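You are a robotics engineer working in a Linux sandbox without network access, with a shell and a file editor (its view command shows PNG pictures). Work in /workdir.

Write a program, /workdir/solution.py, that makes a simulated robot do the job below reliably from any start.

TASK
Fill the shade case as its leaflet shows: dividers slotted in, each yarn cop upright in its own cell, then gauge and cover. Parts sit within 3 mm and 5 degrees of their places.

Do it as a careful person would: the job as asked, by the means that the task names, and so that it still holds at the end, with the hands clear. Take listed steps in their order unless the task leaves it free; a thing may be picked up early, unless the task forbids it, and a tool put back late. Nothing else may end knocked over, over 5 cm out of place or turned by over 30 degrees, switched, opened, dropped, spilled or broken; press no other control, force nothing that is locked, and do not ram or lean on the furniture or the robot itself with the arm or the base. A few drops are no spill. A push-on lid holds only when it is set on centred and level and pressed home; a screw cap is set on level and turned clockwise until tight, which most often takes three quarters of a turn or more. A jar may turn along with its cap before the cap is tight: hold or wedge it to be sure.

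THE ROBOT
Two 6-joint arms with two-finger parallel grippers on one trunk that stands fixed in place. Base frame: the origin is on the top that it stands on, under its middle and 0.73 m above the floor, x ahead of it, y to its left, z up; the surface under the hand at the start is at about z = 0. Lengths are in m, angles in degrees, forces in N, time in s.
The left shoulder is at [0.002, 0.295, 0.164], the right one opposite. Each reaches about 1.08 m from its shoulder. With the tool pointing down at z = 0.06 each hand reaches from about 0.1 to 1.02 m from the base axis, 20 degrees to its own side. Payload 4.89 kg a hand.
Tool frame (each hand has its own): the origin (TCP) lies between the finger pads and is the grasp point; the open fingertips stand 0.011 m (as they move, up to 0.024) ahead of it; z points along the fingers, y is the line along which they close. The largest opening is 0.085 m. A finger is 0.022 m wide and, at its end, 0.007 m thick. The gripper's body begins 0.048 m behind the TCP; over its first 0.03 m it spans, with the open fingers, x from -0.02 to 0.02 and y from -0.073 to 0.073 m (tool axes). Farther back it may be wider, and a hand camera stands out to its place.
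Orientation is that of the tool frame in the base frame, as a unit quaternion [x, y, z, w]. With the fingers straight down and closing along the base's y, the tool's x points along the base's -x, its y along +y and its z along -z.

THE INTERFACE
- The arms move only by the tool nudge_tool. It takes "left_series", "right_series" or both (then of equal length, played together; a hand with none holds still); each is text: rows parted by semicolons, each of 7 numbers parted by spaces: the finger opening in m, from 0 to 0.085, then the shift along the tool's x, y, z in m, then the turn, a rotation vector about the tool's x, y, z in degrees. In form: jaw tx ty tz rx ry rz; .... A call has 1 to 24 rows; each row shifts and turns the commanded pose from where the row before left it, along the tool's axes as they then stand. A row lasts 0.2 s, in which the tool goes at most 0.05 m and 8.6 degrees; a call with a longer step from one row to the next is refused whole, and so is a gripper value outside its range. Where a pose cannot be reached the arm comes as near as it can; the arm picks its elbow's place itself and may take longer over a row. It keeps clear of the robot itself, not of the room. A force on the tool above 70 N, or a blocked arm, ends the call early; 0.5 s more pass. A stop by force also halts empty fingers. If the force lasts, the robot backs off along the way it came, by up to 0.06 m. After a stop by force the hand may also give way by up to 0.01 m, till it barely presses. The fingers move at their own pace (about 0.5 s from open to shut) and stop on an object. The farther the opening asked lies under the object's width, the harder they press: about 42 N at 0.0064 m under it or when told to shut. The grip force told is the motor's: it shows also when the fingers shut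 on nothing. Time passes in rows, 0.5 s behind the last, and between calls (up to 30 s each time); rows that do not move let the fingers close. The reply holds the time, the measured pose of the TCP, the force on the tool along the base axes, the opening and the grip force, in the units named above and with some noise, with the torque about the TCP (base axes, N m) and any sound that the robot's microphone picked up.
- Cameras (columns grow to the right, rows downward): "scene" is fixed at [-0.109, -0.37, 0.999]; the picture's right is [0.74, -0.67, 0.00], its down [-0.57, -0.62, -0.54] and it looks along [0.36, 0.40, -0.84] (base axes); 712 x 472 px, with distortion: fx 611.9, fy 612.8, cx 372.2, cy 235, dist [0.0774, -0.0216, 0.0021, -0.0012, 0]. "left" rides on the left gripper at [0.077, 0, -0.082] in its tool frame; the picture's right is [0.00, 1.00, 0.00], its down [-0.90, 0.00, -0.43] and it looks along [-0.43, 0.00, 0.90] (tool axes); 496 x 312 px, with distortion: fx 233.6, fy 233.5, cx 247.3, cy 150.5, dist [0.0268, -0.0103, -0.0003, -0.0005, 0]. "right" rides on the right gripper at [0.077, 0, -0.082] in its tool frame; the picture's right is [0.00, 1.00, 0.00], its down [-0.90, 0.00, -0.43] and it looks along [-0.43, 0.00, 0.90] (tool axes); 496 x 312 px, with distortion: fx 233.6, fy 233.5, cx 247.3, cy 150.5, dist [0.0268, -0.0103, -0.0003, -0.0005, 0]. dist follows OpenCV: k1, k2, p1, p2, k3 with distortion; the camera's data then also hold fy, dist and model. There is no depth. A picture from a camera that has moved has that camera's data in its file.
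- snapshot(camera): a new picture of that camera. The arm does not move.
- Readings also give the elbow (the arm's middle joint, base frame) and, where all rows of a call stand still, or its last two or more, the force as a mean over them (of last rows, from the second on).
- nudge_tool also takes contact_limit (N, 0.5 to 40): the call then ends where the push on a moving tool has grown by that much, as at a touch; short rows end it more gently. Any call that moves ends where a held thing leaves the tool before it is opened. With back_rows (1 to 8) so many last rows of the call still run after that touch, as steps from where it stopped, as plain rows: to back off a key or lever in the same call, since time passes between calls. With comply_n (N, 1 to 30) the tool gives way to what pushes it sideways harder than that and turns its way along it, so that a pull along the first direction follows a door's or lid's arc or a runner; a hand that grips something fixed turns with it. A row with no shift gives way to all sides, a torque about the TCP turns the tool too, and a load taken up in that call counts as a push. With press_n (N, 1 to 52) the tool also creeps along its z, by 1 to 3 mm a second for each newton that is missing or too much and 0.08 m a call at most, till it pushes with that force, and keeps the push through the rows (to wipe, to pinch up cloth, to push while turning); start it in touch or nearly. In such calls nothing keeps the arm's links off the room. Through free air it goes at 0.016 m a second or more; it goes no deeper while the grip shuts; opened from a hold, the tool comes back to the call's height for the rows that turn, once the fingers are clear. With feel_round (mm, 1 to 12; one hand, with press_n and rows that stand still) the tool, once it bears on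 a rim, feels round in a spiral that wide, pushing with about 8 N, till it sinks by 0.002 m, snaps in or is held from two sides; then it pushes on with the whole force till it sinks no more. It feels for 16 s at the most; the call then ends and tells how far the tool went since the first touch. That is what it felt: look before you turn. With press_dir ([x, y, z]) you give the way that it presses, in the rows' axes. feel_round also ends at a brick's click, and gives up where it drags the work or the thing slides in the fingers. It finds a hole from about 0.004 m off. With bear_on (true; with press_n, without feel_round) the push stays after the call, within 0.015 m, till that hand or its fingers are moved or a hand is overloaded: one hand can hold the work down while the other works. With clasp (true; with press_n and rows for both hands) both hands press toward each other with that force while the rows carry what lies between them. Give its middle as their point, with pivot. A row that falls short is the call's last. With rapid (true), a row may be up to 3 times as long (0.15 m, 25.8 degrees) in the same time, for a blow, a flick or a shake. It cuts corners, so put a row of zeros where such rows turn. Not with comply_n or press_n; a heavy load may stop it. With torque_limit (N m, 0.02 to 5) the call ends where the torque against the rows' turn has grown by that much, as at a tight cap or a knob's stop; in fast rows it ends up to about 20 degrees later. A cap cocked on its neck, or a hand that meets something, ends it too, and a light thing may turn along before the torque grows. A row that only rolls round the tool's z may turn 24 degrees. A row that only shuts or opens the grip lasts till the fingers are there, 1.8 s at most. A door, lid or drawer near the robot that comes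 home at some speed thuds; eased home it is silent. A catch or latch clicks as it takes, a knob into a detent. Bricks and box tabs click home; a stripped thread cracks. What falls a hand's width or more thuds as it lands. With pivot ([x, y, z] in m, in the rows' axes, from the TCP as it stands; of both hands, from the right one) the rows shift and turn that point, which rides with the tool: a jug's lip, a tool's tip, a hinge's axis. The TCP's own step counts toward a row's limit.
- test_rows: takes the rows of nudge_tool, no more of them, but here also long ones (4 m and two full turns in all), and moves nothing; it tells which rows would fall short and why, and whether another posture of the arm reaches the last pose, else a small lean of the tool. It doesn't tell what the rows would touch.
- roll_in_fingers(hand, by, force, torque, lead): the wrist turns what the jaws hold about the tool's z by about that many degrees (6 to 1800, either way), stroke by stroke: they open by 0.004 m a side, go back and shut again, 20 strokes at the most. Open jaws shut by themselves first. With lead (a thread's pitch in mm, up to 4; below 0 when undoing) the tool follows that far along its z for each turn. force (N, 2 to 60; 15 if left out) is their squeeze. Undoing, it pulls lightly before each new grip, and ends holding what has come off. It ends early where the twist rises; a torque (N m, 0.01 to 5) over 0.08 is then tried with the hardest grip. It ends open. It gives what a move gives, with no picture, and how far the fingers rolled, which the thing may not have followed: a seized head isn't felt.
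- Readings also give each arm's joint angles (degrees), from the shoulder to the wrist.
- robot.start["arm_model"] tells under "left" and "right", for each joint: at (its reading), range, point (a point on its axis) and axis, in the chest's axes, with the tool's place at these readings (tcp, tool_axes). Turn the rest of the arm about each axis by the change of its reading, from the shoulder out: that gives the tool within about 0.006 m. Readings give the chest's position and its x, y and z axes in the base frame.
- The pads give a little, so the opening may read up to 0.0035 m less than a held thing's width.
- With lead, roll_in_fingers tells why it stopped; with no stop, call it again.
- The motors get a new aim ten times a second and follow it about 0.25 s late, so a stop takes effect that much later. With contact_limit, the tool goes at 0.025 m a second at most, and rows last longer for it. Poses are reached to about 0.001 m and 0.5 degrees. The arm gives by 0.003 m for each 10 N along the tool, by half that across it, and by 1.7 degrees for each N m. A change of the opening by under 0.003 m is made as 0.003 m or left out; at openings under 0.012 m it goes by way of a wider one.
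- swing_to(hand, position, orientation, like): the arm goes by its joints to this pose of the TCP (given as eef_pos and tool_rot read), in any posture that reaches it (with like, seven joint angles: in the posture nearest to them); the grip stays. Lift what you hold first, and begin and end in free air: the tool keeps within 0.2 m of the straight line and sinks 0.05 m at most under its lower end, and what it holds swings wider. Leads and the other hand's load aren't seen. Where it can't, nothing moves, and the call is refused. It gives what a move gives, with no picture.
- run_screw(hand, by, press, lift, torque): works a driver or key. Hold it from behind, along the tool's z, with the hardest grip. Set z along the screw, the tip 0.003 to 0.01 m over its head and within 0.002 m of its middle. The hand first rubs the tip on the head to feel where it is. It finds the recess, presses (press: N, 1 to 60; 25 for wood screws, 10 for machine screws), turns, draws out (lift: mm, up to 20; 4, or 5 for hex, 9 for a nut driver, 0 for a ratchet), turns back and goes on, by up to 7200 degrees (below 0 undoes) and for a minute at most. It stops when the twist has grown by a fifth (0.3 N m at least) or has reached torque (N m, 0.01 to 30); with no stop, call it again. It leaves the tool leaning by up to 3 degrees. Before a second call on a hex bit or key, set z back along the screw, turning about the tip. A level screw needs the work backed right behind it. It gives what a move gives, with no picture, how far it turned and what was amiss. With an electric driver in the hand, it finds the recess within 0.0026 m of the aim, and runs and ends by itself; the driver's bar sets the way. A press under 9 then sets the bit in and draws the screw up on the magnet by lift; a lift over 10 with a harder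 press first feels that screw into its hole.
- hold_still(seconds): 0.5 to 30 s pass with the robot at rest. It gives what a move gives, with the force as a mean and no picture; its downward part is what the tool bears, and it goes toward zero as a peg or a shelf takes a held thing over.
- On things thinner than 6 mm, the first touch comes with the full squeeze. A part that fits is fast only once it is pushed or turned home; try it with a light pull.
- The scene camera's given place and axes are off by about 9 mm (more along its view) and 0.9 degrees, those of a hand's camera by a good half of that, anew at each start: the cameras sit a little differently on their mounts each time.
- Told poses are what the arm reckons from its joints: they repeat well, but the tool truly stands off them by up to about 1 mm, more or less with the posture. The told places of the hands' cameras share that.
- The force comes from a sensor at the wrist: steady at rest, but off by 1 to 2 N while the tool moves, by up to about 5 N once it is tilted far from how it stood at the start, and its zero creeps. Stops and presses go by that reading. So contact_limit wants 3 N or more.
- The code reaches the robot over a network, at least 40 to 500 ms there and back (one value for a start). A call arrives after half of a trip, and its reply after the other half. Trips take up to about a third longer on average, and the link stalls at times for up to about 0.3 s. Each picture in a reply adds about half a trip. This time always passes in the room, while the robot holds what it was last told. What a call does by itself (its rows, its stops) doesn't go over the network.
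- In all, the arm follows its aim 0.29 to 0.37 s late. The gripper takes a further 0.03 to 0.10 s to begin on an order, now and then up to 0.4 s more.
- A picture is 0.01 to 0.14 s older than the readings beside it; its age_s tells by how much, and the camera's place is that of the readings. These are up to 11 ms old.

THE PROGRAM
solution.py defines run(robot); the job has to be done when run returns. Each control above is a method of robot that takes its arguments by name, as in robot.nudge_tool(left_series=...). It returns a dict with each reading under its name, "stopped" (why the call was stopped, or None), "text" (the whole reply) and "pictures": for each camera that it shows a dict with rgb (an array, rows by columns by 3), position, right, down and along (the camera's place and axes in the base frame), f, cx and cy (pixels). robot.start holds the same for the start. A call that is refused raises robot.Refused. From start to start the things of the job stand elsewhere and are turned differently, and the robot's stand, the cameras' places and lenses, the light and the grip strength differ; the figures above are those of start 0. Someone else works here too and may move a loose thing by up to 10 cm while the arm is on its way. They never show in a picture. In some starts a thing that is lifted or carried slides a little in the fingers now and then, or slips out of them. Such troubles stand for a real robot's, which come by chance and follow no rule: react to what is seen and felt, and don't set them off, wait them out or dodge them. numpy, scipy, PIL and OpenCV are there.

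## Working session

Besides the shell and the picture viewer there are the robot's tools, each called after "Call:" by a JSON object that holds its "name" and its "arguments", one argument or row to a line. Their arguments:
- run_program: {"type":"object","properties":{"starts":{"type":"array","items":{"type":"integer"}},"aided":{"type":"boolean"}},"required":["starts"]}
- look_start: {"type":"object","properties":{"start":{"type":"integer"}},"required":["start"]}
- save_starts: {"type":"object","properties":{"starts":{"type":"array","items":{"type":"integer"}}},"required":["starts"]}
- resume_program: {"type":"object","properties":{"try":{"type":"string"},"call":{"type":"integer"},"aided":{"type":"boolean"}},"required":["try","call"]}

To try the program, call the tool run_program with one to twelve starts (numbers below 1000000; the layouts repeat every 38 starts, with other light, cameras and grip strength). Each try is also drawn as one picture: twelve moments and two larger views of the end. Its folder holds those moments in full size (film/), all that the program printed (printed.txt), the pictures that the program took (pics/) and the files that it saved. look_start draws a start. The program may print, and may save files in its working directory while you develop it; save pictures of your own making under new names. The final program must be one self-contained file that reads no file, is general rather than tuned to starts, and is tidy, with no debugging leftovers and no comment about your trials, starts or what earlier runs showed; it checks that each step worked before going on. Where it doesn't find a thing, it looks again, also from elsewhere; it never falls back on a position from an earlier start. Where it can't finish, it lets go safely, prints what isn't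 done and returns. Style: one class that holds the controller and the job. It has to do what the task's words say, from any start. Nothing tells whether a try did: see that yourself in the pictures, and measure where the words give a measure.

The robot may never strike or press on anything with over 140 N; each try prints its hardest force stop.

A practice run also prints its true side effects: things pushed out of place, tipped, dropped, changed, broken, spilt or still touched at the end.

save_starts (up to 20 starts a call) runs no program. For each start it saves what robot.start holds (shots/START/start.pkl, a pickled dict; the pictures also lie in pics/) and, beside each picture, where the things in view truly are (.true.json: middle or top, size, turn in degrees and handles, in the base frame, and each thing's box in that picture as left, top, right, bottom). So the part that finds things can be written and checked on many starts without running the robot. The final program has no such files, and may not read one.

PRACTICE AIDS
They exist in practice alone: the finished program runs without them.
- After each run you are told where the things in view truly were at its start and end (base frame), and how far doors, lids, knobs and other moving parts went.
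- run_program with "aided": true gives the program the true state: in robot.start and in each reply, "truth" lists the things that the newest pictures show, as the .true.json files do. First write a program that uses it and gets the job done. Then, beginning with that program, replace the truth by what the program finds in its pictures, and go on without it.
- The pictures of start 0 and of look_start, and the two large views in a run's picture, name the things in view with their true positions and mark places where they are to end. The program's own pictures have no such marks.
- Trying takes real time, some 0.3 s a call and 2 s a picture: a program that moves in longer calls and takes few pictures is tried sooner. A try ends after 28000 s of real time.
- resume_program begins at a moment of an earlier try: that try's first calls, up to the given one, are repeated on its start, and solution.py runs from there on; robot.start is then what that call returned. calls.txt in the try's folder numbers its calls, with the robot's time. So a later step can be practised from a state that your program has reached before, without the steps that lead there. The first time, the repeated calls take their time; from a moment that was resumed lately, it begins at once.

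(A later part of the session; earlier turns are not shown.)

```bash
cd /workdir && wc -l src/*.py dev/*.py && cat dev/build.sh && cat src/00_head.py src/10_geom.py
```

```text
    57 src/00_head.py
   191 src/10_geom.py
   195 src/20_image.py
    82 src/30_case.py
   129 src/35_cops.py
    83 src/40_kit.py
    83 src/45_grips.py
   218 src/50_motion.py
   106 src/60_plan.py
   155 src/70_track.py
   319 src/80_job.py
    49 dev/ba.py
    58 dev/base.py
    33 dev/cam.py
    78 dev/casefit.py
    30 dev/dg.py
    15 dev/e_quant.py
     6 dev/ed.py
    33 dev/fake.py
  1618 dev/g.py
    17 dev/ld.py
    14 dev/mont.py
    11 dev/o1.py
    16 dev/o2.py
    36 dev/off.py
    23 dev/selfcol.py
    13 dev/sv.py
    33 dev/t_bias.py
    12 dev/t_bias2.py
    16 dev/t_cal.py
    17 dev/t_cal2.py
    13 dev/t_case.py
    29 dev/t_case2.py
    50 dev/t_case3.py
    17 dev/t_case4.py
    18 dev/t_col.py
    19 dev/t_cop.py
    19 dev/t_cop2.py
    19 dev/t_cov.py
     9 dev/t_ev.py
    14 dev/t_ev2.py
     8 dev/t_fa.py
    13 dev/t_g.py
    15 dev/t_id.py
    12 dev/t_ih.py
     8 dev/t_kit.py
    17 dev/t_kit2.py
    12 dev/t_leaf.py
    18 dev/t_map.py
    38 dev/t_plan.py
    17 dev/t_pr.py
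    18 dev/t_prof.py
    18 dev/t_r.py
     6 dev/t_rest.py
    15 dev/t_st.py
    15 dev/t_st2.py
    15 dev/t_tip.py
   100 dev/tail.py
    14 dev/tile.py
  4312 total
#!/bin/bash
cd /workdir; if [ "$1" = final ]; then cat src/*.py > solution.py; else cat src/*.py dev/tail.py $1 > solution.py; fi; python -c "import ast;ast.parse(open('solution.py').read())" && wc -l solution.py
"""Fills the shade case: long dividers, short dividers, twelve yarn cops, gauge, cover."""
from types import SimpleNamespace as Record

import cv2
import numpy as np
from scipy.spatial.transform import Rotation

X, Y, Z = np.eye(3)
DOWN = np.diag([-1.0, 1.0, -1.0])
HANDS = ("right", "left")

# The arm. The left one is the mirror image of the right one.
ARM_BASE = np.array([0.06, -0.42, 0.164])
UPPER_ARM, FOREARM, ARM_OFFSET, WRIST_LINK, HAND_LENGTH = 0.425, 0.392, 0.134, 0.1, 0.242
JOINT_LOW = np.radians([-165, -90, 12, -60, 25, -170])
JOINT_HIGH = np.radians([165, 105, 158, 265, 155, 170])
JOINT_WEIGHTS = np.array([3, 3, 3, 1.5, 1.5, 1])
RESTS = np.radians([(*joints, 90, 0) for joints in ((0, -35, 115, 80), (-25, -35, 115, 80), (0, -40, 100, 105),
                                                    (-25, -40, 100, 105), (25, -15, 80, 65), (55, 0, 55, 35), (80, 0, 50, 20))])
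CAMERA_AT = np.array([0.077, 0.0, -0.0815])
OPEN = 0.085
POST = np.array([[0, 0, 0.02, 0.055], [0, 0, 0.07, 0.055], [0.03, 0, 0.12, 0.035]]
                + [[-0.02 - 0.16 * k, 0, 0.1 + 0.7 * k, 0.03] for k in np.linspace(0, 1, 20)])

# Heights over the table, and the parts' sizes along their own axes (z is up as they are to stand).
MAT, CASE_FLOOR, RIM, CLEAR = 0.009, 0.017, 0.0488, 0.105
SIZE = {"long": (0.201, 0.004, 0.03), "short": (0.151, 0.004, 0.03), "gauge": (0.07, 0.005, 0.046),
        "cop": (0.036, 0.036, 0.069), "cover": (0.222, 0.188, 0.106)}

# The bench in the case's frame (the middle of the cells, on the table): middle, lean about y, size.
FIXTURES = [((0, 0, -0.5), 0, (3, 3, 1)),                      # table
            ((0.12, 0, 0), 0, (0.58, 0.86, 2 * MAT)),          # mat
            ((0, -1.11, 0), 0, (3, 1, 3)),                     # side wall
            ((0.91, 0, 0), 0, (1, 3, 3)),                      # back wall
            ((0.367, 0, 0.112), 30, (0.16, 0.425, 0.33)),      # leaflet
            ((-0.007, 0, 0), 0, (0.22, 0.27, 2 * CASE_FLOOR)), # the case's plinth, then its walls
            ((0.0773, 0, 0), 0, (0.0085, 0.213, 2 * RIM)), ((-0.0853, 0, 0), 0, (0.0246, 0.213, 2 * RIM)),
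            ((-0.008, 0.1023, 0), 0, (0.179, 0.0086, 2 * RIM)), ((-0.008, -0.1023, 0), 0, (0.179, 0.0086, 2 * RIM))]
ROWS, COLUMNS, GAUGE_SLOT = (0.05, 0.0, -0.05), (0.075, 0.025, -0.025, -0.075), -0.0846

# Where the cameras look from: offsets from the case, and spots in the case's frame with an offset from each.
CASE_VIEWS = [(0.1, 0.1, 0.2), (-0.1, 0.12, 0.2), (-0.08, -0.14, 0.18), (0.1, -0.12, 0.2), (0, 0, 0.2)]
BENCH = np.array([-0.33, 0.3, -0.64, 0.6])
BENCH_VIEWS = {"right": [(0.15, -0.02, (-0.1, 0, 0.33)), (0.1, -0.2, (-0.02, 0.12, 0.28)), (0.1, -0.36, (-0.08, 0.02, 0.33)),
                         (-0.12, -0.42, (0.18, 0.06, 0.3)), (-0.05, -0.25, (0.03, -0.03, 0.32)), (-0.18, -0.2, (0.14, 0.05, 0.31)),
                         (-0.17, 0.03, (0.1, 0, 0.33))],
               "left": [(-0.06, 0.29, (0.17, 0.04, 0.24)), (-0.06, 0.29, (-0.12, -0.1, 0.24)), (0.11, 0.32, (-0.06, 0.06, 0.36)),
                        (0.12, 0.12, (-0.08, 0.06, 0.33))]}

# The leaflet's order, row by row from the back left, with each yarn's tones against the mat (see tones).
YARNS = {"red": (-0.76, 0.96, 0.41), "pink": (-0.11, 0.38, -0.08), "orange": (-0.48, 0.49, 1.0),
         "yellow": (-0.37, 0.06, 1.16), "green": (-0.71, -0.63, 0.23), "teal": (-0.53, -1.06, -0.65),
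         "blue": (-0.83, -0.3, -0.87), "purple": (-0.5, 0.45, -0.64), "white": (0.16, -0.04, -0.11),
         "grey": (-0.29, -0.05, -0.14), "brown": (-0.79, 0.28, 0.3), "black": (-1.06, -0.02, -0.13)}
TIP_TONES = (0.2, 0.03, 0.13)
BACKGROUNDS = {"mat": (0, 0, 0), "shade": (-0.4, 0.02, 0.05), "table": (0.12, 0.04, 0.11), "wood": (-0.15, 0.08, 0.3),
               "case": (-0.35, 0.17, 0.1)}


# ---------------------------------------------------------------- geometry

def unit(v):
    return v / np.maximum(np.linalg.norm(v, axis=-1, keepdims=True), 1e-12)


def dot(a, b):
    return (a * b).sum(-1)


def turn(axis, degrees):
    """Rotation matrices about an axis."""
    vector = np.radians(degrees)[..., None] * axis
    return Rotation.from_rotvec(vector.reshape(-1, 3)).as_matrix().reshape(vector.shape[:-1] + (3, 3))


def frame(position=(0, 0, 0), axes=np.eye(3)):
    """4 x 4 poses from positions and rotation matrices."""
    position = np.asarray(position, float)
    pose = np.zeros(np.broadcast_shapes(position.shape[:-1], axes.shape[:-2]) + (4, 4))
    pose[..., :3, :3], pose[..., :3, 3], pose[..., 3, 3] = axes, position, 1.0
    return pose


def nudged(values):
    """The pose made of a shift (m) and a rotation vector (rad)."""
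    return frame(values[:3], Rotation.from_rotvec(values[3:]).as_matrix())


def inverse(pose):
    return np.linalg.inv(pose)


def apply(pose, points):
    return points @ np.swapaxes(pose[..., :3, :3], -1, -2) + pose[..., None, :3, 3]


def difference(a, b):
    """Shift (m) and rotation vector (degrees) from pose a to pose b, in the axes of a."""
    step = inverse(a) @ b
    return step[..., :3, 3], Rotation.from_matrix(step[..., :3, :3]).as_rotvec(degrees=True)


def between(a, b, shares):
    """Poses on the straight way from a to b."""
    shift, rotation = difference(a, b)
    shares = np.asarray(shares, float)
    return a @ frame(shares[:, None] * shift, turn(unit(rotation), shares * np.linalg.norm(rotation)))


def grid(*axes):
    return np.stack(np.meshgrid(*axes, indexing="ij"), -1).reshape(-1, len(axes))


def other_hand(hand):
    return HANDS[hand == "right"]


def mirrored(hand, poses):
    flip = np.diag([1.0, -1.0, 1.0, 1.0])
    return poses if hand == "right" else flip @ poses @ flip


def joints_for(hand, poses):
    """Joint angles for tool poses, elbow up; NaN where a pose is out of range."""
    poses = mirrored(hand, poses)
    across, ahead = poses[..., :3, 0], poses[..., :3, 2]
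    wrist = poses[..., :3, 3] - HAND_LENGTH * ahead - ARM_BASE
    with np.errstate(invalid="ignore"):
        pan = np.arctan2(wrist[..., 1], wrist[..., 0]) - np.arcsin(ARM_OFFSET / np.hypot(wrist[..., 0], wrist[..., 1]))
        out = np.stack([np.cos(pan), np.sin(pan), 0 * pan], -1)
        side = np.cross(Z, out)
        link = unit(np.cross(ahead, side))
        far, high = dot(wrist - WRIST_LINK * link, out), (wrist - WRIST_LINK * link)[..., 2]
        elbow = np.arccos((far ** 2 + high ** 2 - UPPER_ARM ** 2 - FOREARM ** 2) / (2 * UPPER_ARM * FOREARM))
        shoulder = np.arctan2(far, high) - np.arctan2(FOREARM * np.sin(elbow), UPPER_ARM + FOREARM * np.cos(elbow))
        bend = shoulder + elbow + np.arctan2(link[..., 2], dot(link, out))
        roll = np.arctan2(dot(np.cross(across, link), ahead), -dot(link, across))
        joints = np.stack([pan, shoulder, elbow, bend, np.arccos(dot(ahead, side)), roll], -1)
        return np.where(((joints > JOINT_LOW) & (joints < JOINT_HIGH)).all(-1, keepdims=True), joints, np.nan)


def arm_shape(hand, joints):
    """The tool poses for joint angles, and the spheres (x, y, z, radius) that fill the arm's links."""
    pan, shoulder, elbow, bend, swivel, roll = np.moveaxis(joints, -1, 0)[..., None]
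    out = np.cos(pan) * X + np.sin(pan) * Y
    side = np.cross(Z, out)
    upper, fore, link = (np.sin(a) * out + np.cos(a) * Z
                         for a in (shoulder, shoulder + elbow, shoulder + elbow - bend + np.pi / 2))
    ahead = np.cos(swivel) * side + np.sin(swivel) * np.cross(side, link)
    across = -np.cos(roll) * link - np.sin(roll) * np.cross(ahead, link)
    knee = ARM_BASE + UPPER_ARM * upper
    end = knee + FOREARM * fore
    wrist = end + ARM_OFFSET * side + WRIST_LINK * link
    tool = frame(wrist + HAND_LENGTH * ahead, np.stack([across, np.cross(ahead, across), ahead], -1))
    links = [(ARM_BASE - 0.15 * Z + 0 * out, 0.17 * Z, 5, 0.07),
             (ARM_BASE + 0.07 * side, 0.085 * side, 3, 0.064),
             (ARM_BASE + 0.138 * side + 0.05 * upper, 0.33 * upper, 8, 0.057),
             (knee + 0.02 * side, 0.135 * side, 4, 0.064),
             (knee + 0.007 * side + 0.05 * fore, 0.3 * fore, 8, 0.046),
             (end - 0.018 * side, 0.125 * side, 4, 0.045),
             (wrist - 0.122 * link, 0.09 * link, 3, 0.045),
             (wrist - 0.022 * ahead, 0.085 * ahead, 4, 0.045)]
    centres = np.stack([start + share * run for start, run, count, _ in links for share in np.linspace(0, 1, count)], -2)
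    radii = np.array([radius for _, _, count, radius in links for _ in range(count)])
    centres = centres if hand == "right" else centres * [1, -1, 1]
    return mirrored(hand, tool), np.concatenate([centres, radii[:, None] + 0 * centres[..., :1]], -1)


def joint_line(a, b):
    """Closely spaced joint angles from a to b."""
    return np.linspace(a, b, int(np.abs((b - a) * JOINT_WEIGHTS).max() / 0.08) + 2)


def fingertips(opening):
    """How far the fingertips stand ahead of the TCP."""
    return 0.024 - 0.013 * (opening / OPEN) ** 2.5


def hand_spheres(opening):
    """The spheres that fill the gripper and its camera, in the tool frame."""
    half, tip = opening / 2, fingertips(opening)
    spheres = [(0, 0, -0.145, 0.04), (0, 0, -0.118, 0.04), (0.084, 0, -0.097, 0.024), (0.052, 0, -0.112, 0.014)]
    for s in (1, -1):
        spheres += [(0, s * 0.017, -0.072, 0.025), (-0.04, 0, -0.098 + s * 0.008, 0.023)]
        for x in (-0.006, 0.006):
            spheres += [(x, s * (half + 0.0038), tip - 0.005, 0.0055), (x, s * (half + 0.006), tip - 0.014, 0.007),
                        (x, s * (half + 0.007), tip - 0.024, 0.007), (x, s * (half + 0.007), tip - 0.034, 0.008),
                        (x, s * (half + 0.016), tip - 0.048, 0.013), (x, s * (half / 2 + 0.036), tip / 2 - 0.06, 0.013),
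                        (x, s * 0.054, -0.073, 0.014), (x, s * (half / 2 + 0.012), tip / 2 - 0.056, 0.012)]
    return np.array(spheres)


def carried(poses, spheres):
    centres = apply(poses, spheres[:, :3])
    return np.concatenate([centres, spheres[:, 3:] + 0 * centres[..., :1]], -1)


def solid(pose, size, round_=False):
    """A box, or a cylinder along its z, about the middle given by pose."""
    return Record(pose=pose, half=np.asarray(size) / 2, round_=round_)


def distance_to(solids, points):
    """Signed distance from points to the nearest of the solids."""
    nearest = np.full(points.shape[:-1], 1.0)
    for shape in solids:
        local = np.abs((points - shape.pose[:3, 3]) @ shape.pose[:3, :3])
        if shape.round_:
            local[..., 0], local[..., 1] = np.hypot(local[..., 0], local[..., 1]), 0.0
        excess = local - shape.half
        outside = np.maximum(excess, 0)
        nearest = np.minimum(nearest, np.sqrt(dot(outside, outside)) + np.minimum(excess.max(-1), 0))
    return nearest


def first_hit(solids, starts, lines):
    """How far rays go before they meet the box round one of the solids."""
    nearest = np.full(lines.shape[:-1], np.inf)
    for shape in solids:
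        start, line = (starts - shape.pose[:3, 3]) @ shape.pose[:3, :3], lines @ shape.pose[:3, :3] + 1e-12
        enter, leave = (-np.sign(line) * shape.half - start) / line, (np.sign(line) * shape.half - start) / line
        enter, leave = np.maximum(enter.max(-1), 0), leave.min(-1)
        nearest = np.where(enter < leave, np.minimum(nearest, enter), nearest)
    return nearest


def fixtures(case):
    """The table, the mat, the two walls, the leaflet and the case as solids."""
    return [solid(case @ frame(middle, turn(Y, lean)), size) for middle, lean, size in FIXTURES]


def gap_between(a, b):
    """The smallest gap between two sets of spheres."""
    squares = dot(a[..., :3], a[..., :3])[..., None] + dot(b[..., :3], b[..., :3])[..., None, :] \
        - 2 * a[..., :3] @ np.swapaxes(b[..., :3], -1, -2)
    return (np.sqrt(np.maximum(squares, 0)) - a[..., 3:] - b[..., None, :, 3]).min((-1, -2))


def hull(kind):
    """Points along the edges of a part, as spheres, in its own frame."""
    half = np.array(SIZE[kind]) / 2
    if kind == "cop":
        points = np.concatenate([turn(Z, np.arange(0, 360, 45)) @ (0.018 * X + z * Z) for z in (-0.034, -0.01, 0.015)]
                                + [[0.03 * Z]])
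    else:
        points = grid(*[np.linspace(-h, h, int(h / 0.01) + 1) if h > 0.005 else [0.0] for h in half])
        points = points[(np.abs(points) > half - 0.004).sum(1) >= 2]
    return np.c_[points, np.zeros(len(points))]
```

```bash
cd /workdir && cat src/20_image.py src/30_case.py
```

```text
# ---------------------------------------------------------------- pictures

def project(view, points, pose=None):
    """The pixels at which points appear; far outside the picture for points behind the camera."""
    pose = view.pose if pose is None else pose
    local = (points - pose[:3, 3]) @ pose[:3, :3]
    depth = np.maximum(local[..., 2], 1e-4)
    x, y = local[..., 0] / depth, local[..., 1] / depth
    k1, k2, p1, p2 = view.dist[:4]
    r2 = np.minimum(x * x + y * y, 3.0)
    radial = 1 + k1 * r2 + k2 * r2 * r2
    bent = np.stack([x * radial + 2 * p1 * x * y + p2 * (r2 + 2 * np.minimum(x * x, 3)),
                     y * radial + 2 * p2 * x * y + p1 * (r2 + 2 * np.minimum(y * y, 3))], -1)
    return np.clip(view.centre + view.focal * bent, -2000, 2000)


def sight_lines(view, pixels):
    matrix = np.array([[view.focal[0], 0, view.centre[0]], [0, view.focal[1], view.centre[1]], [0, 0, 1]])
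    flat = cv2.undistortPoints(np.asarray(pixels, float).reshape(-1, 1, 2), matrix, view.dist)[:, 0]
    return unit(np.c_[flat, np.ones(len(flat))]) @ view.pose[:3, :3].T


def sample(image, pixels, mode=cv2.INTER_LINEAR):
    flat = pixels.reshape(-1, 2).astype(np.float32)
    padded = np.concatenate([flat, np.zeros((-len(flat) % 256 + 256, 2), np.float32)]).reshape(-1, 256, 2)
    values = cv2.remap(image, padded, None, mode, borderMode=cv2.BORDER_REPLICATE)
    return values.reshape((-1,) + image.shape[2:])[:len(flat)].reshape(pixels.shape[:-1] + image.shape[2:])


def free_sight(view, case):
    """For each pixel, how far the camera sees before the robot is in the way; zero on the walls and the leaflet."""
    height, width = view.rgb.shape[:2]
    lines = sight_lines(view, grid(np.arange(1.5, height, 4), np.arange(1.5, width, 4))[:, ::-1])
    centres, radii = view.robot[:, :3] - view.pose[:3, 3], view.robot[:, 3] + 0.001
    apart = np.linalg.norm(centres, axis=1) > radii + 0.012
    along = lines @ centres[apart].T
    inside = radii[apart] ** 2 - dot(centres, centres)[apart] + along ** 2
    depth = np.where((inside > 0) & (along > 0), along - 0.7 * np.sqrt(np.abs(inside)), 9.0).min(1)
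    if case is not None:
        bench = fixtures(case)
        backdrop = [solid(shape.pose, 2 * shape.half + 0.012) for shape in bench[2:5]]
        depth[first_hit(backdrop, view.pose[:3, 3], lines) < first_hit(bench[:1], view.pose[:3, 3], lines)] = 0
    return cv2.resize(depth.reshape(-1, len(range(1, width, 4))).astype(np.float32), (width, height),
                      interpolation=cv2.INTER_NEAREST)


def in_sight(view, points, solids=()):
    """Which points the picture shows, with neither the robot nor one of the solids before them."""
    pixels = project(view, points)
    back = view.pose[:3, 3] - points
    seen = ((pixels > 2) & (pixels < np.array(view.rgb.shape[1::-1]) - 3)).all(-1)
    seen &= sample(view.depth, pixels, cv2.INTER_NEAREST) > np.linalg.norm(back, axis=-1)
    if solids:
        lines = unit(back[seen])
        seen[seen] = first_hit(solids, points[seen] + 0.006 * lines, lines) > np.linalg.norm(back[seen], axis=-1)
    return seen


def tones(view, reference):
    """Lightness, red-green and yellow-blue of each pixel against a reference colour, as logarithms."""
    red, green, blue = np.moveaxis(np.log(view.rgb / np.float32(reference) + np.float32(0.08)), -1, 0)
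    return np.dstack([(red + green + blue) / 3 - 0.077, red - green, (red + green) / 2 - blue]).astype(np.float32)


def from_above(views, feature, height, area, cell, solids=()):
    """The mean of a feature over the views, as a map of the level plane at that height."""
    xs, ys = np.arange(area[0], area[1], cell), np.arange(area[2], area[3], cell)
    points = grid(xs, ys, [height]).reshape(len(xs), len(ys), 3)
    total, count = 0.0, 0.0
    for view in views:
        seen = in_sight(view, points, solids)
        total, count = total + seen * sample(feature(view), project(view, points)), count + seen
    return Record(values=(total / np.maximum(count, 1)).astype(np.float32), points=points, cell=cell)


def best_matches(plan, pattern, radius, yaws, count=1, apart=0.0):
    """The best places, as (score, pose), for a pattern of weights that is given as a function of its own x and y."""
    steps = np.arange(-int(radius / plan.cell), int(radius / plan.cell) + 1) * plan.cell
    spots = grid(steps, steps, [0.0])
    best, best_yaw = np.full(plan.values.shape, -np.inf), np.zeros(plan.values.shape)
    for yaw in yaws:
        weights = pattern(*np.abs(spots @ turn(Z, yaw)).T[:2]).reshape(len(steps), -1)
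        weights = np.where(weights > 0, weights / weights[weights > 0].sum(), weights / max(-weights[weights < 0].sum(), 1))
        score = cv2.filter2D(plan.values, -1, weights.astype(np.float32), borderType=cv2.BORDER_CONSTANT)
        best_yaw, best = np.where(score > best, yaw, best_yaw), np.maximum(score, best)
    matches = []
    for _ in range(count):
        index = np.unravel_index(best.argmax(), best.shape)
        matches.append((best[index], frame(plan.points[index], turn(Z, best_yaw[index]))))
        along, across = np.moveaxis(np.abs(apply(inverse(matches[-1][1]), plan.points)), -1, 0)[:2]
        best[(along < apart) & (across < 0.015)] = -np.inf
    return matches


def find_steps(image, pixels, normals, reach):
    """Where the image falls most steeply along each normal: the offset in pixels, and by how much."""
    offsets = np.arange(-reach - 1.5, reach + 1.6, 0.5)
    spots = pixels[:, None] + offsets[:, None] * normals[:, None]
    along = (normals[:, ::-1] * [1, -1])[:, None]
    profile = sum(sample(image, spots + k * along, cv2.INTER_CUBIC) for k in (-1, 0, 1)) / 3
    fall, offsets = profile[:, :-2] - profile[:, 2:], offsets[1:-1]
    peak = (fall[:, 1:-1] >= fall[:, :-2]) & (fall[:, 1:-1] >= fall[:, 2:])
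    best = np.argmax(peak * fall[:, 1:-1] * np.exp(-0.5 * (offsets[1:-1] / reach) ** 2), 1)
    rows = np.arange(len(fall))
    before, top, after = fall[rows, best], fall[rows, best + 1], fall[rows, best + 2]
    shift = 0.25 * (before - after) / np.minimum(before - 2 * top + after, -1e-9)
    return offsets[best + 1] + np.clip(shift, -0.5, 0.5), top * peak[rows, best]


def best_shift(edges, slack):
    """The shift in the picture, up to slack pixels, that puts the most edge points on an edge."""
    steps = np.arange(-slack, slack + 0.1, 1.0 if slack < 9 else 2.0)
    shifts = grid(steps, steps)
    score = -0.05 * dot(shifts, shifts) / max(slack, 1) ** 2 * sum(len(edge[2]) for edge in edges)
    for image, least, pixels, normals in edges:
        fall = sample(image, pixels + shifts[:, None] - 1.5 * normals) - sample(image, pixels + shifts[:, None] + 1.5 * normals)
        score = score + np.tanh(fall / (4 * least)).sum(1)
    return shifts[score.argmax()]


def fit_edges(views, edges, place, spread, rounds):
    """Moves a model until its edges lie on those in the pictures.

    place(values, view) gives the poses of the model and of the camera; edges(view, pose) gives, for each kind of
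    edge, an image that falls across it, the least fall that counts, its points on the model and their normals in
    the picture. spread tells how far each value is expected from zero. Each round gives how many pixels the model
    as a whole, and then each point, may be off. Returns the values, and how many edge points were met of how many.
    """
    values = np.zeros(len(spread) + 1)
    spread = np.r_[spread, 0.5]
    for slack, reach in rounds:
        found, tried = [], 0
        for view in views:
            pose, camera = place(values, view)
            moved = Record(**{**vars(view), "pose": camera})
            kinds = [(image, least, project(moved, apply(pose, points)), normals, points)
                     for image, least, points, normals in edges(moved, pose) if len(points)]
            shift = best_shift([kind[:4] for kind in kinds], slack) if slack and kinds else 0.0
            for image, least, pixels, normals, points in kinds:
                pixels = pixels + shift
                offsets, falls = find_steps(image, pixels, normals, reach)
                good = falls > least
                found.append((view, points[good], (pixels + offsets[:, None] * normals)[good], normals[good]))
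                tried += len(points)
        if sum(len(points) for _, points, _, _ in found) < 8:
            return values[:-1], 0, tried

        def misses(trial):
            poses = {id(view): place(trial, view) for view in views}
            return np.concatenate([dot(pixels - project(view, apply(poses[id(view)][0], points), poses[id(view)][1]), normals)
                                   - trial[-1] for view, points, pixels, normals in found])

        for scale in max(0.35, reach / 5) + np.array([slack / 2, slack / 6, 0, 0]):
            miss = misses(values)
            slopes = np.stack([(misses(values + step) - miss) / 0.01 for step in np.diag(0.01 * spread)], 1)
            weights = 1 / (scale ** 2 + miss ** 2) / 4
            values = values - spread * np.linalg.solve(slopes.T * weights @ slopes + np.eye(len(values)),
                                                       slopes.T @ (weights * miss) + values / spread)
    return values[:-1], (np.abs(misses(values)) < 1.0).sum(), tried


def seen_edges(view, pose, points, tangents, outward, solids):
    """Those of a model's edge points that are in sight, and their normals in the picture, to the side of outward."""
    pixels, ahead, aside = (project(view, apply(pose, points + 1e-4 * step)) for step in (0, tangents, outward))
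    normals = unit((ahead - pixels)[:, ::-1] * [1, -1])
    seen = in_sight(view, apply(pose, points), solids)
    return points[seen], (normals * np.sign(dot(aside - pixels, normals))[:, None])[seen]


def outline(view, pose, corners, solids, count=56):
    """Points round the outline of a convex model, as far as in sight, and their outward normals in the picture."""
    pixels = project(view, apply(pose, corners))
    loop = cv2.convexHull(pixels.astype(np.float32), returnPoints=False)[:, 0]
    loop = np.r_[loop, loop[0]]
    runs = np.diff(pixels[loop], axis=0)
    lengths = np.r_[0, np.cumsum(np.linalg.norm(runs, axis=1))]
    marks = (np.arange(count) + 0.5) / count * lengths[-1]
    points = np.stack([np.interp(marks, lengths, column) for column in corners[loop].T], 1)
    seen = in_sight(view, apply(pose, points), solids)
    return points[seen], unit(runs[np.searchsorted(lengths, marks) - 1][:, ::-1] * [1, -1])[seen]


def inside(view, pose, corners, points):
    """How many pixels inside the outline of a convex model its points appear."""
    loop = cv2.convexHull(project(view, apply(pose, corners)).astype(np.float32))
    return np.array([cv2.pointPolygonTest(loop, tuple(pixel), True) for pixel in project(view, apply(pose, points))])


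def along_lines(lines):
    """Points, tangents and one more direction for lines given as (from, to, count, direction)."""
    rows = [(np.add(a, share * np.subtract(b, a)), unit(np.subtract(b, a)), direction)
            for a, b, count, direction in lines for share in (np.arange(count) + 0.5) / count]
    return [np.array(column, float) for column in zip(*rows)]


# ---------------------------------------------------------------- the case

def case_model():
    """Edges of the empty case with the way to their darker side: its outline, its inner rim, its grooves and slot."""
    back, front, side, inner_x, inner_y, groove = 0.0815, -0.0976, 0.1066, 0.073, 0.098, 0.0023
    high, low = RIM - 0.0013, RIM - 0.026
    outer = [((back, -0.1, high), (back, 0.1, high), 30, -X), ((front, -0.1, high), (front, 0.1, high), 30, X)]
    inner, upright, slot = [], [], []
    for s in (1, -1):
        outer.append(((-0.09, s * side, high), (0.075, s * side, high), 25, -s * Y))
        inner += [((s * inner_x, c - 0.019, RIM), (s * inner_x, c + 0.019, RIM), 6, -s * X) for c in COLUMNS]
        inner += [((c - 0.019, s * inner_y, RIM), (c + 0.019, s * inner_y, RIM), 6, -s * Y) for c in ROWS]
        for t in (1, -1):
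            upright += [((s * inner_x, c + t * groove, RIM - 0.003), (s * inner_x, c + t * groove, low), 4, -t * Y)
                        for c in (-0.05, 0, 0.05)]
            upright += [((c + t * groove, s * inner_y, RIM - 0.003), (c + t * groove, s * inner_y, low), 4, -t * X)
                        for c in (-0.025, 0.025)]
        slot += [((GAUGE_SLOT + s * 0.003, -0.032, RIM), (GAUGE_SLOT + s * 0.003, 0.032, RIM), 12, -s * X),
                 ((GAUGE_SLOT - 0.001, s * 0.0357, RIM), (GAUGE_SLOT + 0.001, s * 0.0357, RIM), 2, -s * Y)]
    return [along_lines(lines) for lines in (outer, inner, upright, slot)]


CASE_EDGES = case_model()


def case_edges(view, pose, solids=(), groups=(0, 1, 2, 3)):
    """The edges of the case that stand out in this view."""
    found = []
    for group in groups:
        points, tangents, dark = CASE_EDGES[group]
        back = apply(inverse(pose), view.pose[None, :3, 3]) - points
        facing = -np.sign(points) * (1 - np.abs(dark)) * [1, 1, 0] if group == 2 else dark
        shown = dot(back, facing) > (0.4, 0.1, 0.3, -9)[group] * back[:, 2]
        found.append(seen_edges(view, pose, points[shown], tangents[shown], dark[shown], solids))
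    return [(view.light, 0.008, *map(np.concatenate, zip(*found)))]


def find_case(view):
    """The rough pose of the case, as the darkest and reddest rectangle of its size, or None."""
    def pattern(x, y):
        beyond = np.maximum(x - 0.089, y - 0.106)
        return 1.0 * ((beyond < 0) & (beyond > -0.025)) - 1.0 * ((beyond > 0) & (beyond < 0.025))

    plan = from_above([view], lambda v: np.clip(2 * v.tones[..., 1] - v.tones[..., 0], 0, 0.8), RIM, (0.05, 0.7, -0.4, 0.45), 0.003)
    score, pose = best_matches(plan, pattern, 0.18, np.arange(-15, 16, 2.5))[0]
    if score < 0.3:
        return None
    rough = pose @ frame((0.008, 0, -RIM))
    values, met, tried = fit_edges([view], case_edges, lambda v, _: (rough @ level_shift(v), view.pose),
                                   [0.01, 0.01, 0.005, 0.05], ((8, 3), (3, 2), (0, 2)))
    return rough @ level_shift(values * [1, 1, 0, 1]) if met > 0.4 * tried else None


def level_shift(values):
    """The pose made of a shift (m) and a turn about z (rad)."""
    return frame(values[:3], turn(Z, np.degrees(values[3])))


def fit_case_and_mount(views, case):
    """The case's pose and the camera's true place on its hand, from several views of one camera."""
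    def place(values, view):
        return case @ level_shift(values), view.told @ nudged(values[4:10])

    spread = [0.01, 0.01, 0.001, 0.02] + [0.005] * 3 + [0.01] * 3
    values, met, tried = fit_edges(views, case_edges, place, spread, ((22, 5), (10, 4), (4, 3), (0, 2), (0, 2), (0, 1.5)))
    return case @ level_shift(values), nudged(values[4:]), met / max(tried, 1)


def prepare(view, case, solids=()):
    """Adds what the finders work on: the robot's own outline, and colours measured against the mat's."""
    view.depth = free_sight(view, case)
    colours = view.rgb[view.depth > 1][::7]
    if case is not None:
        mat = apply(case, grid(np.arange(-0.16, 0.39, 0.01), np.arange(-0.42, 0.43, 0.01), [MAT + 0.002]))
        mat = mat[in_sight(view, mat, solids)]
        colours = sample(view.rgb, project(view, mat)) if len(mat) > 40 else colours
    brighter = colours[colours.sum(1) >= np.percentile(colours.sum(1), 30)]
    view.reference = np.maximum(np.median(brighter, 0), 20)
    view.tones = tones(view, view.reference)
    view.light = np.float32(0.4 * (view.rgb @ [0.3, 0.59, 0.11] / view.reference.mean()) ** 2.2)
```

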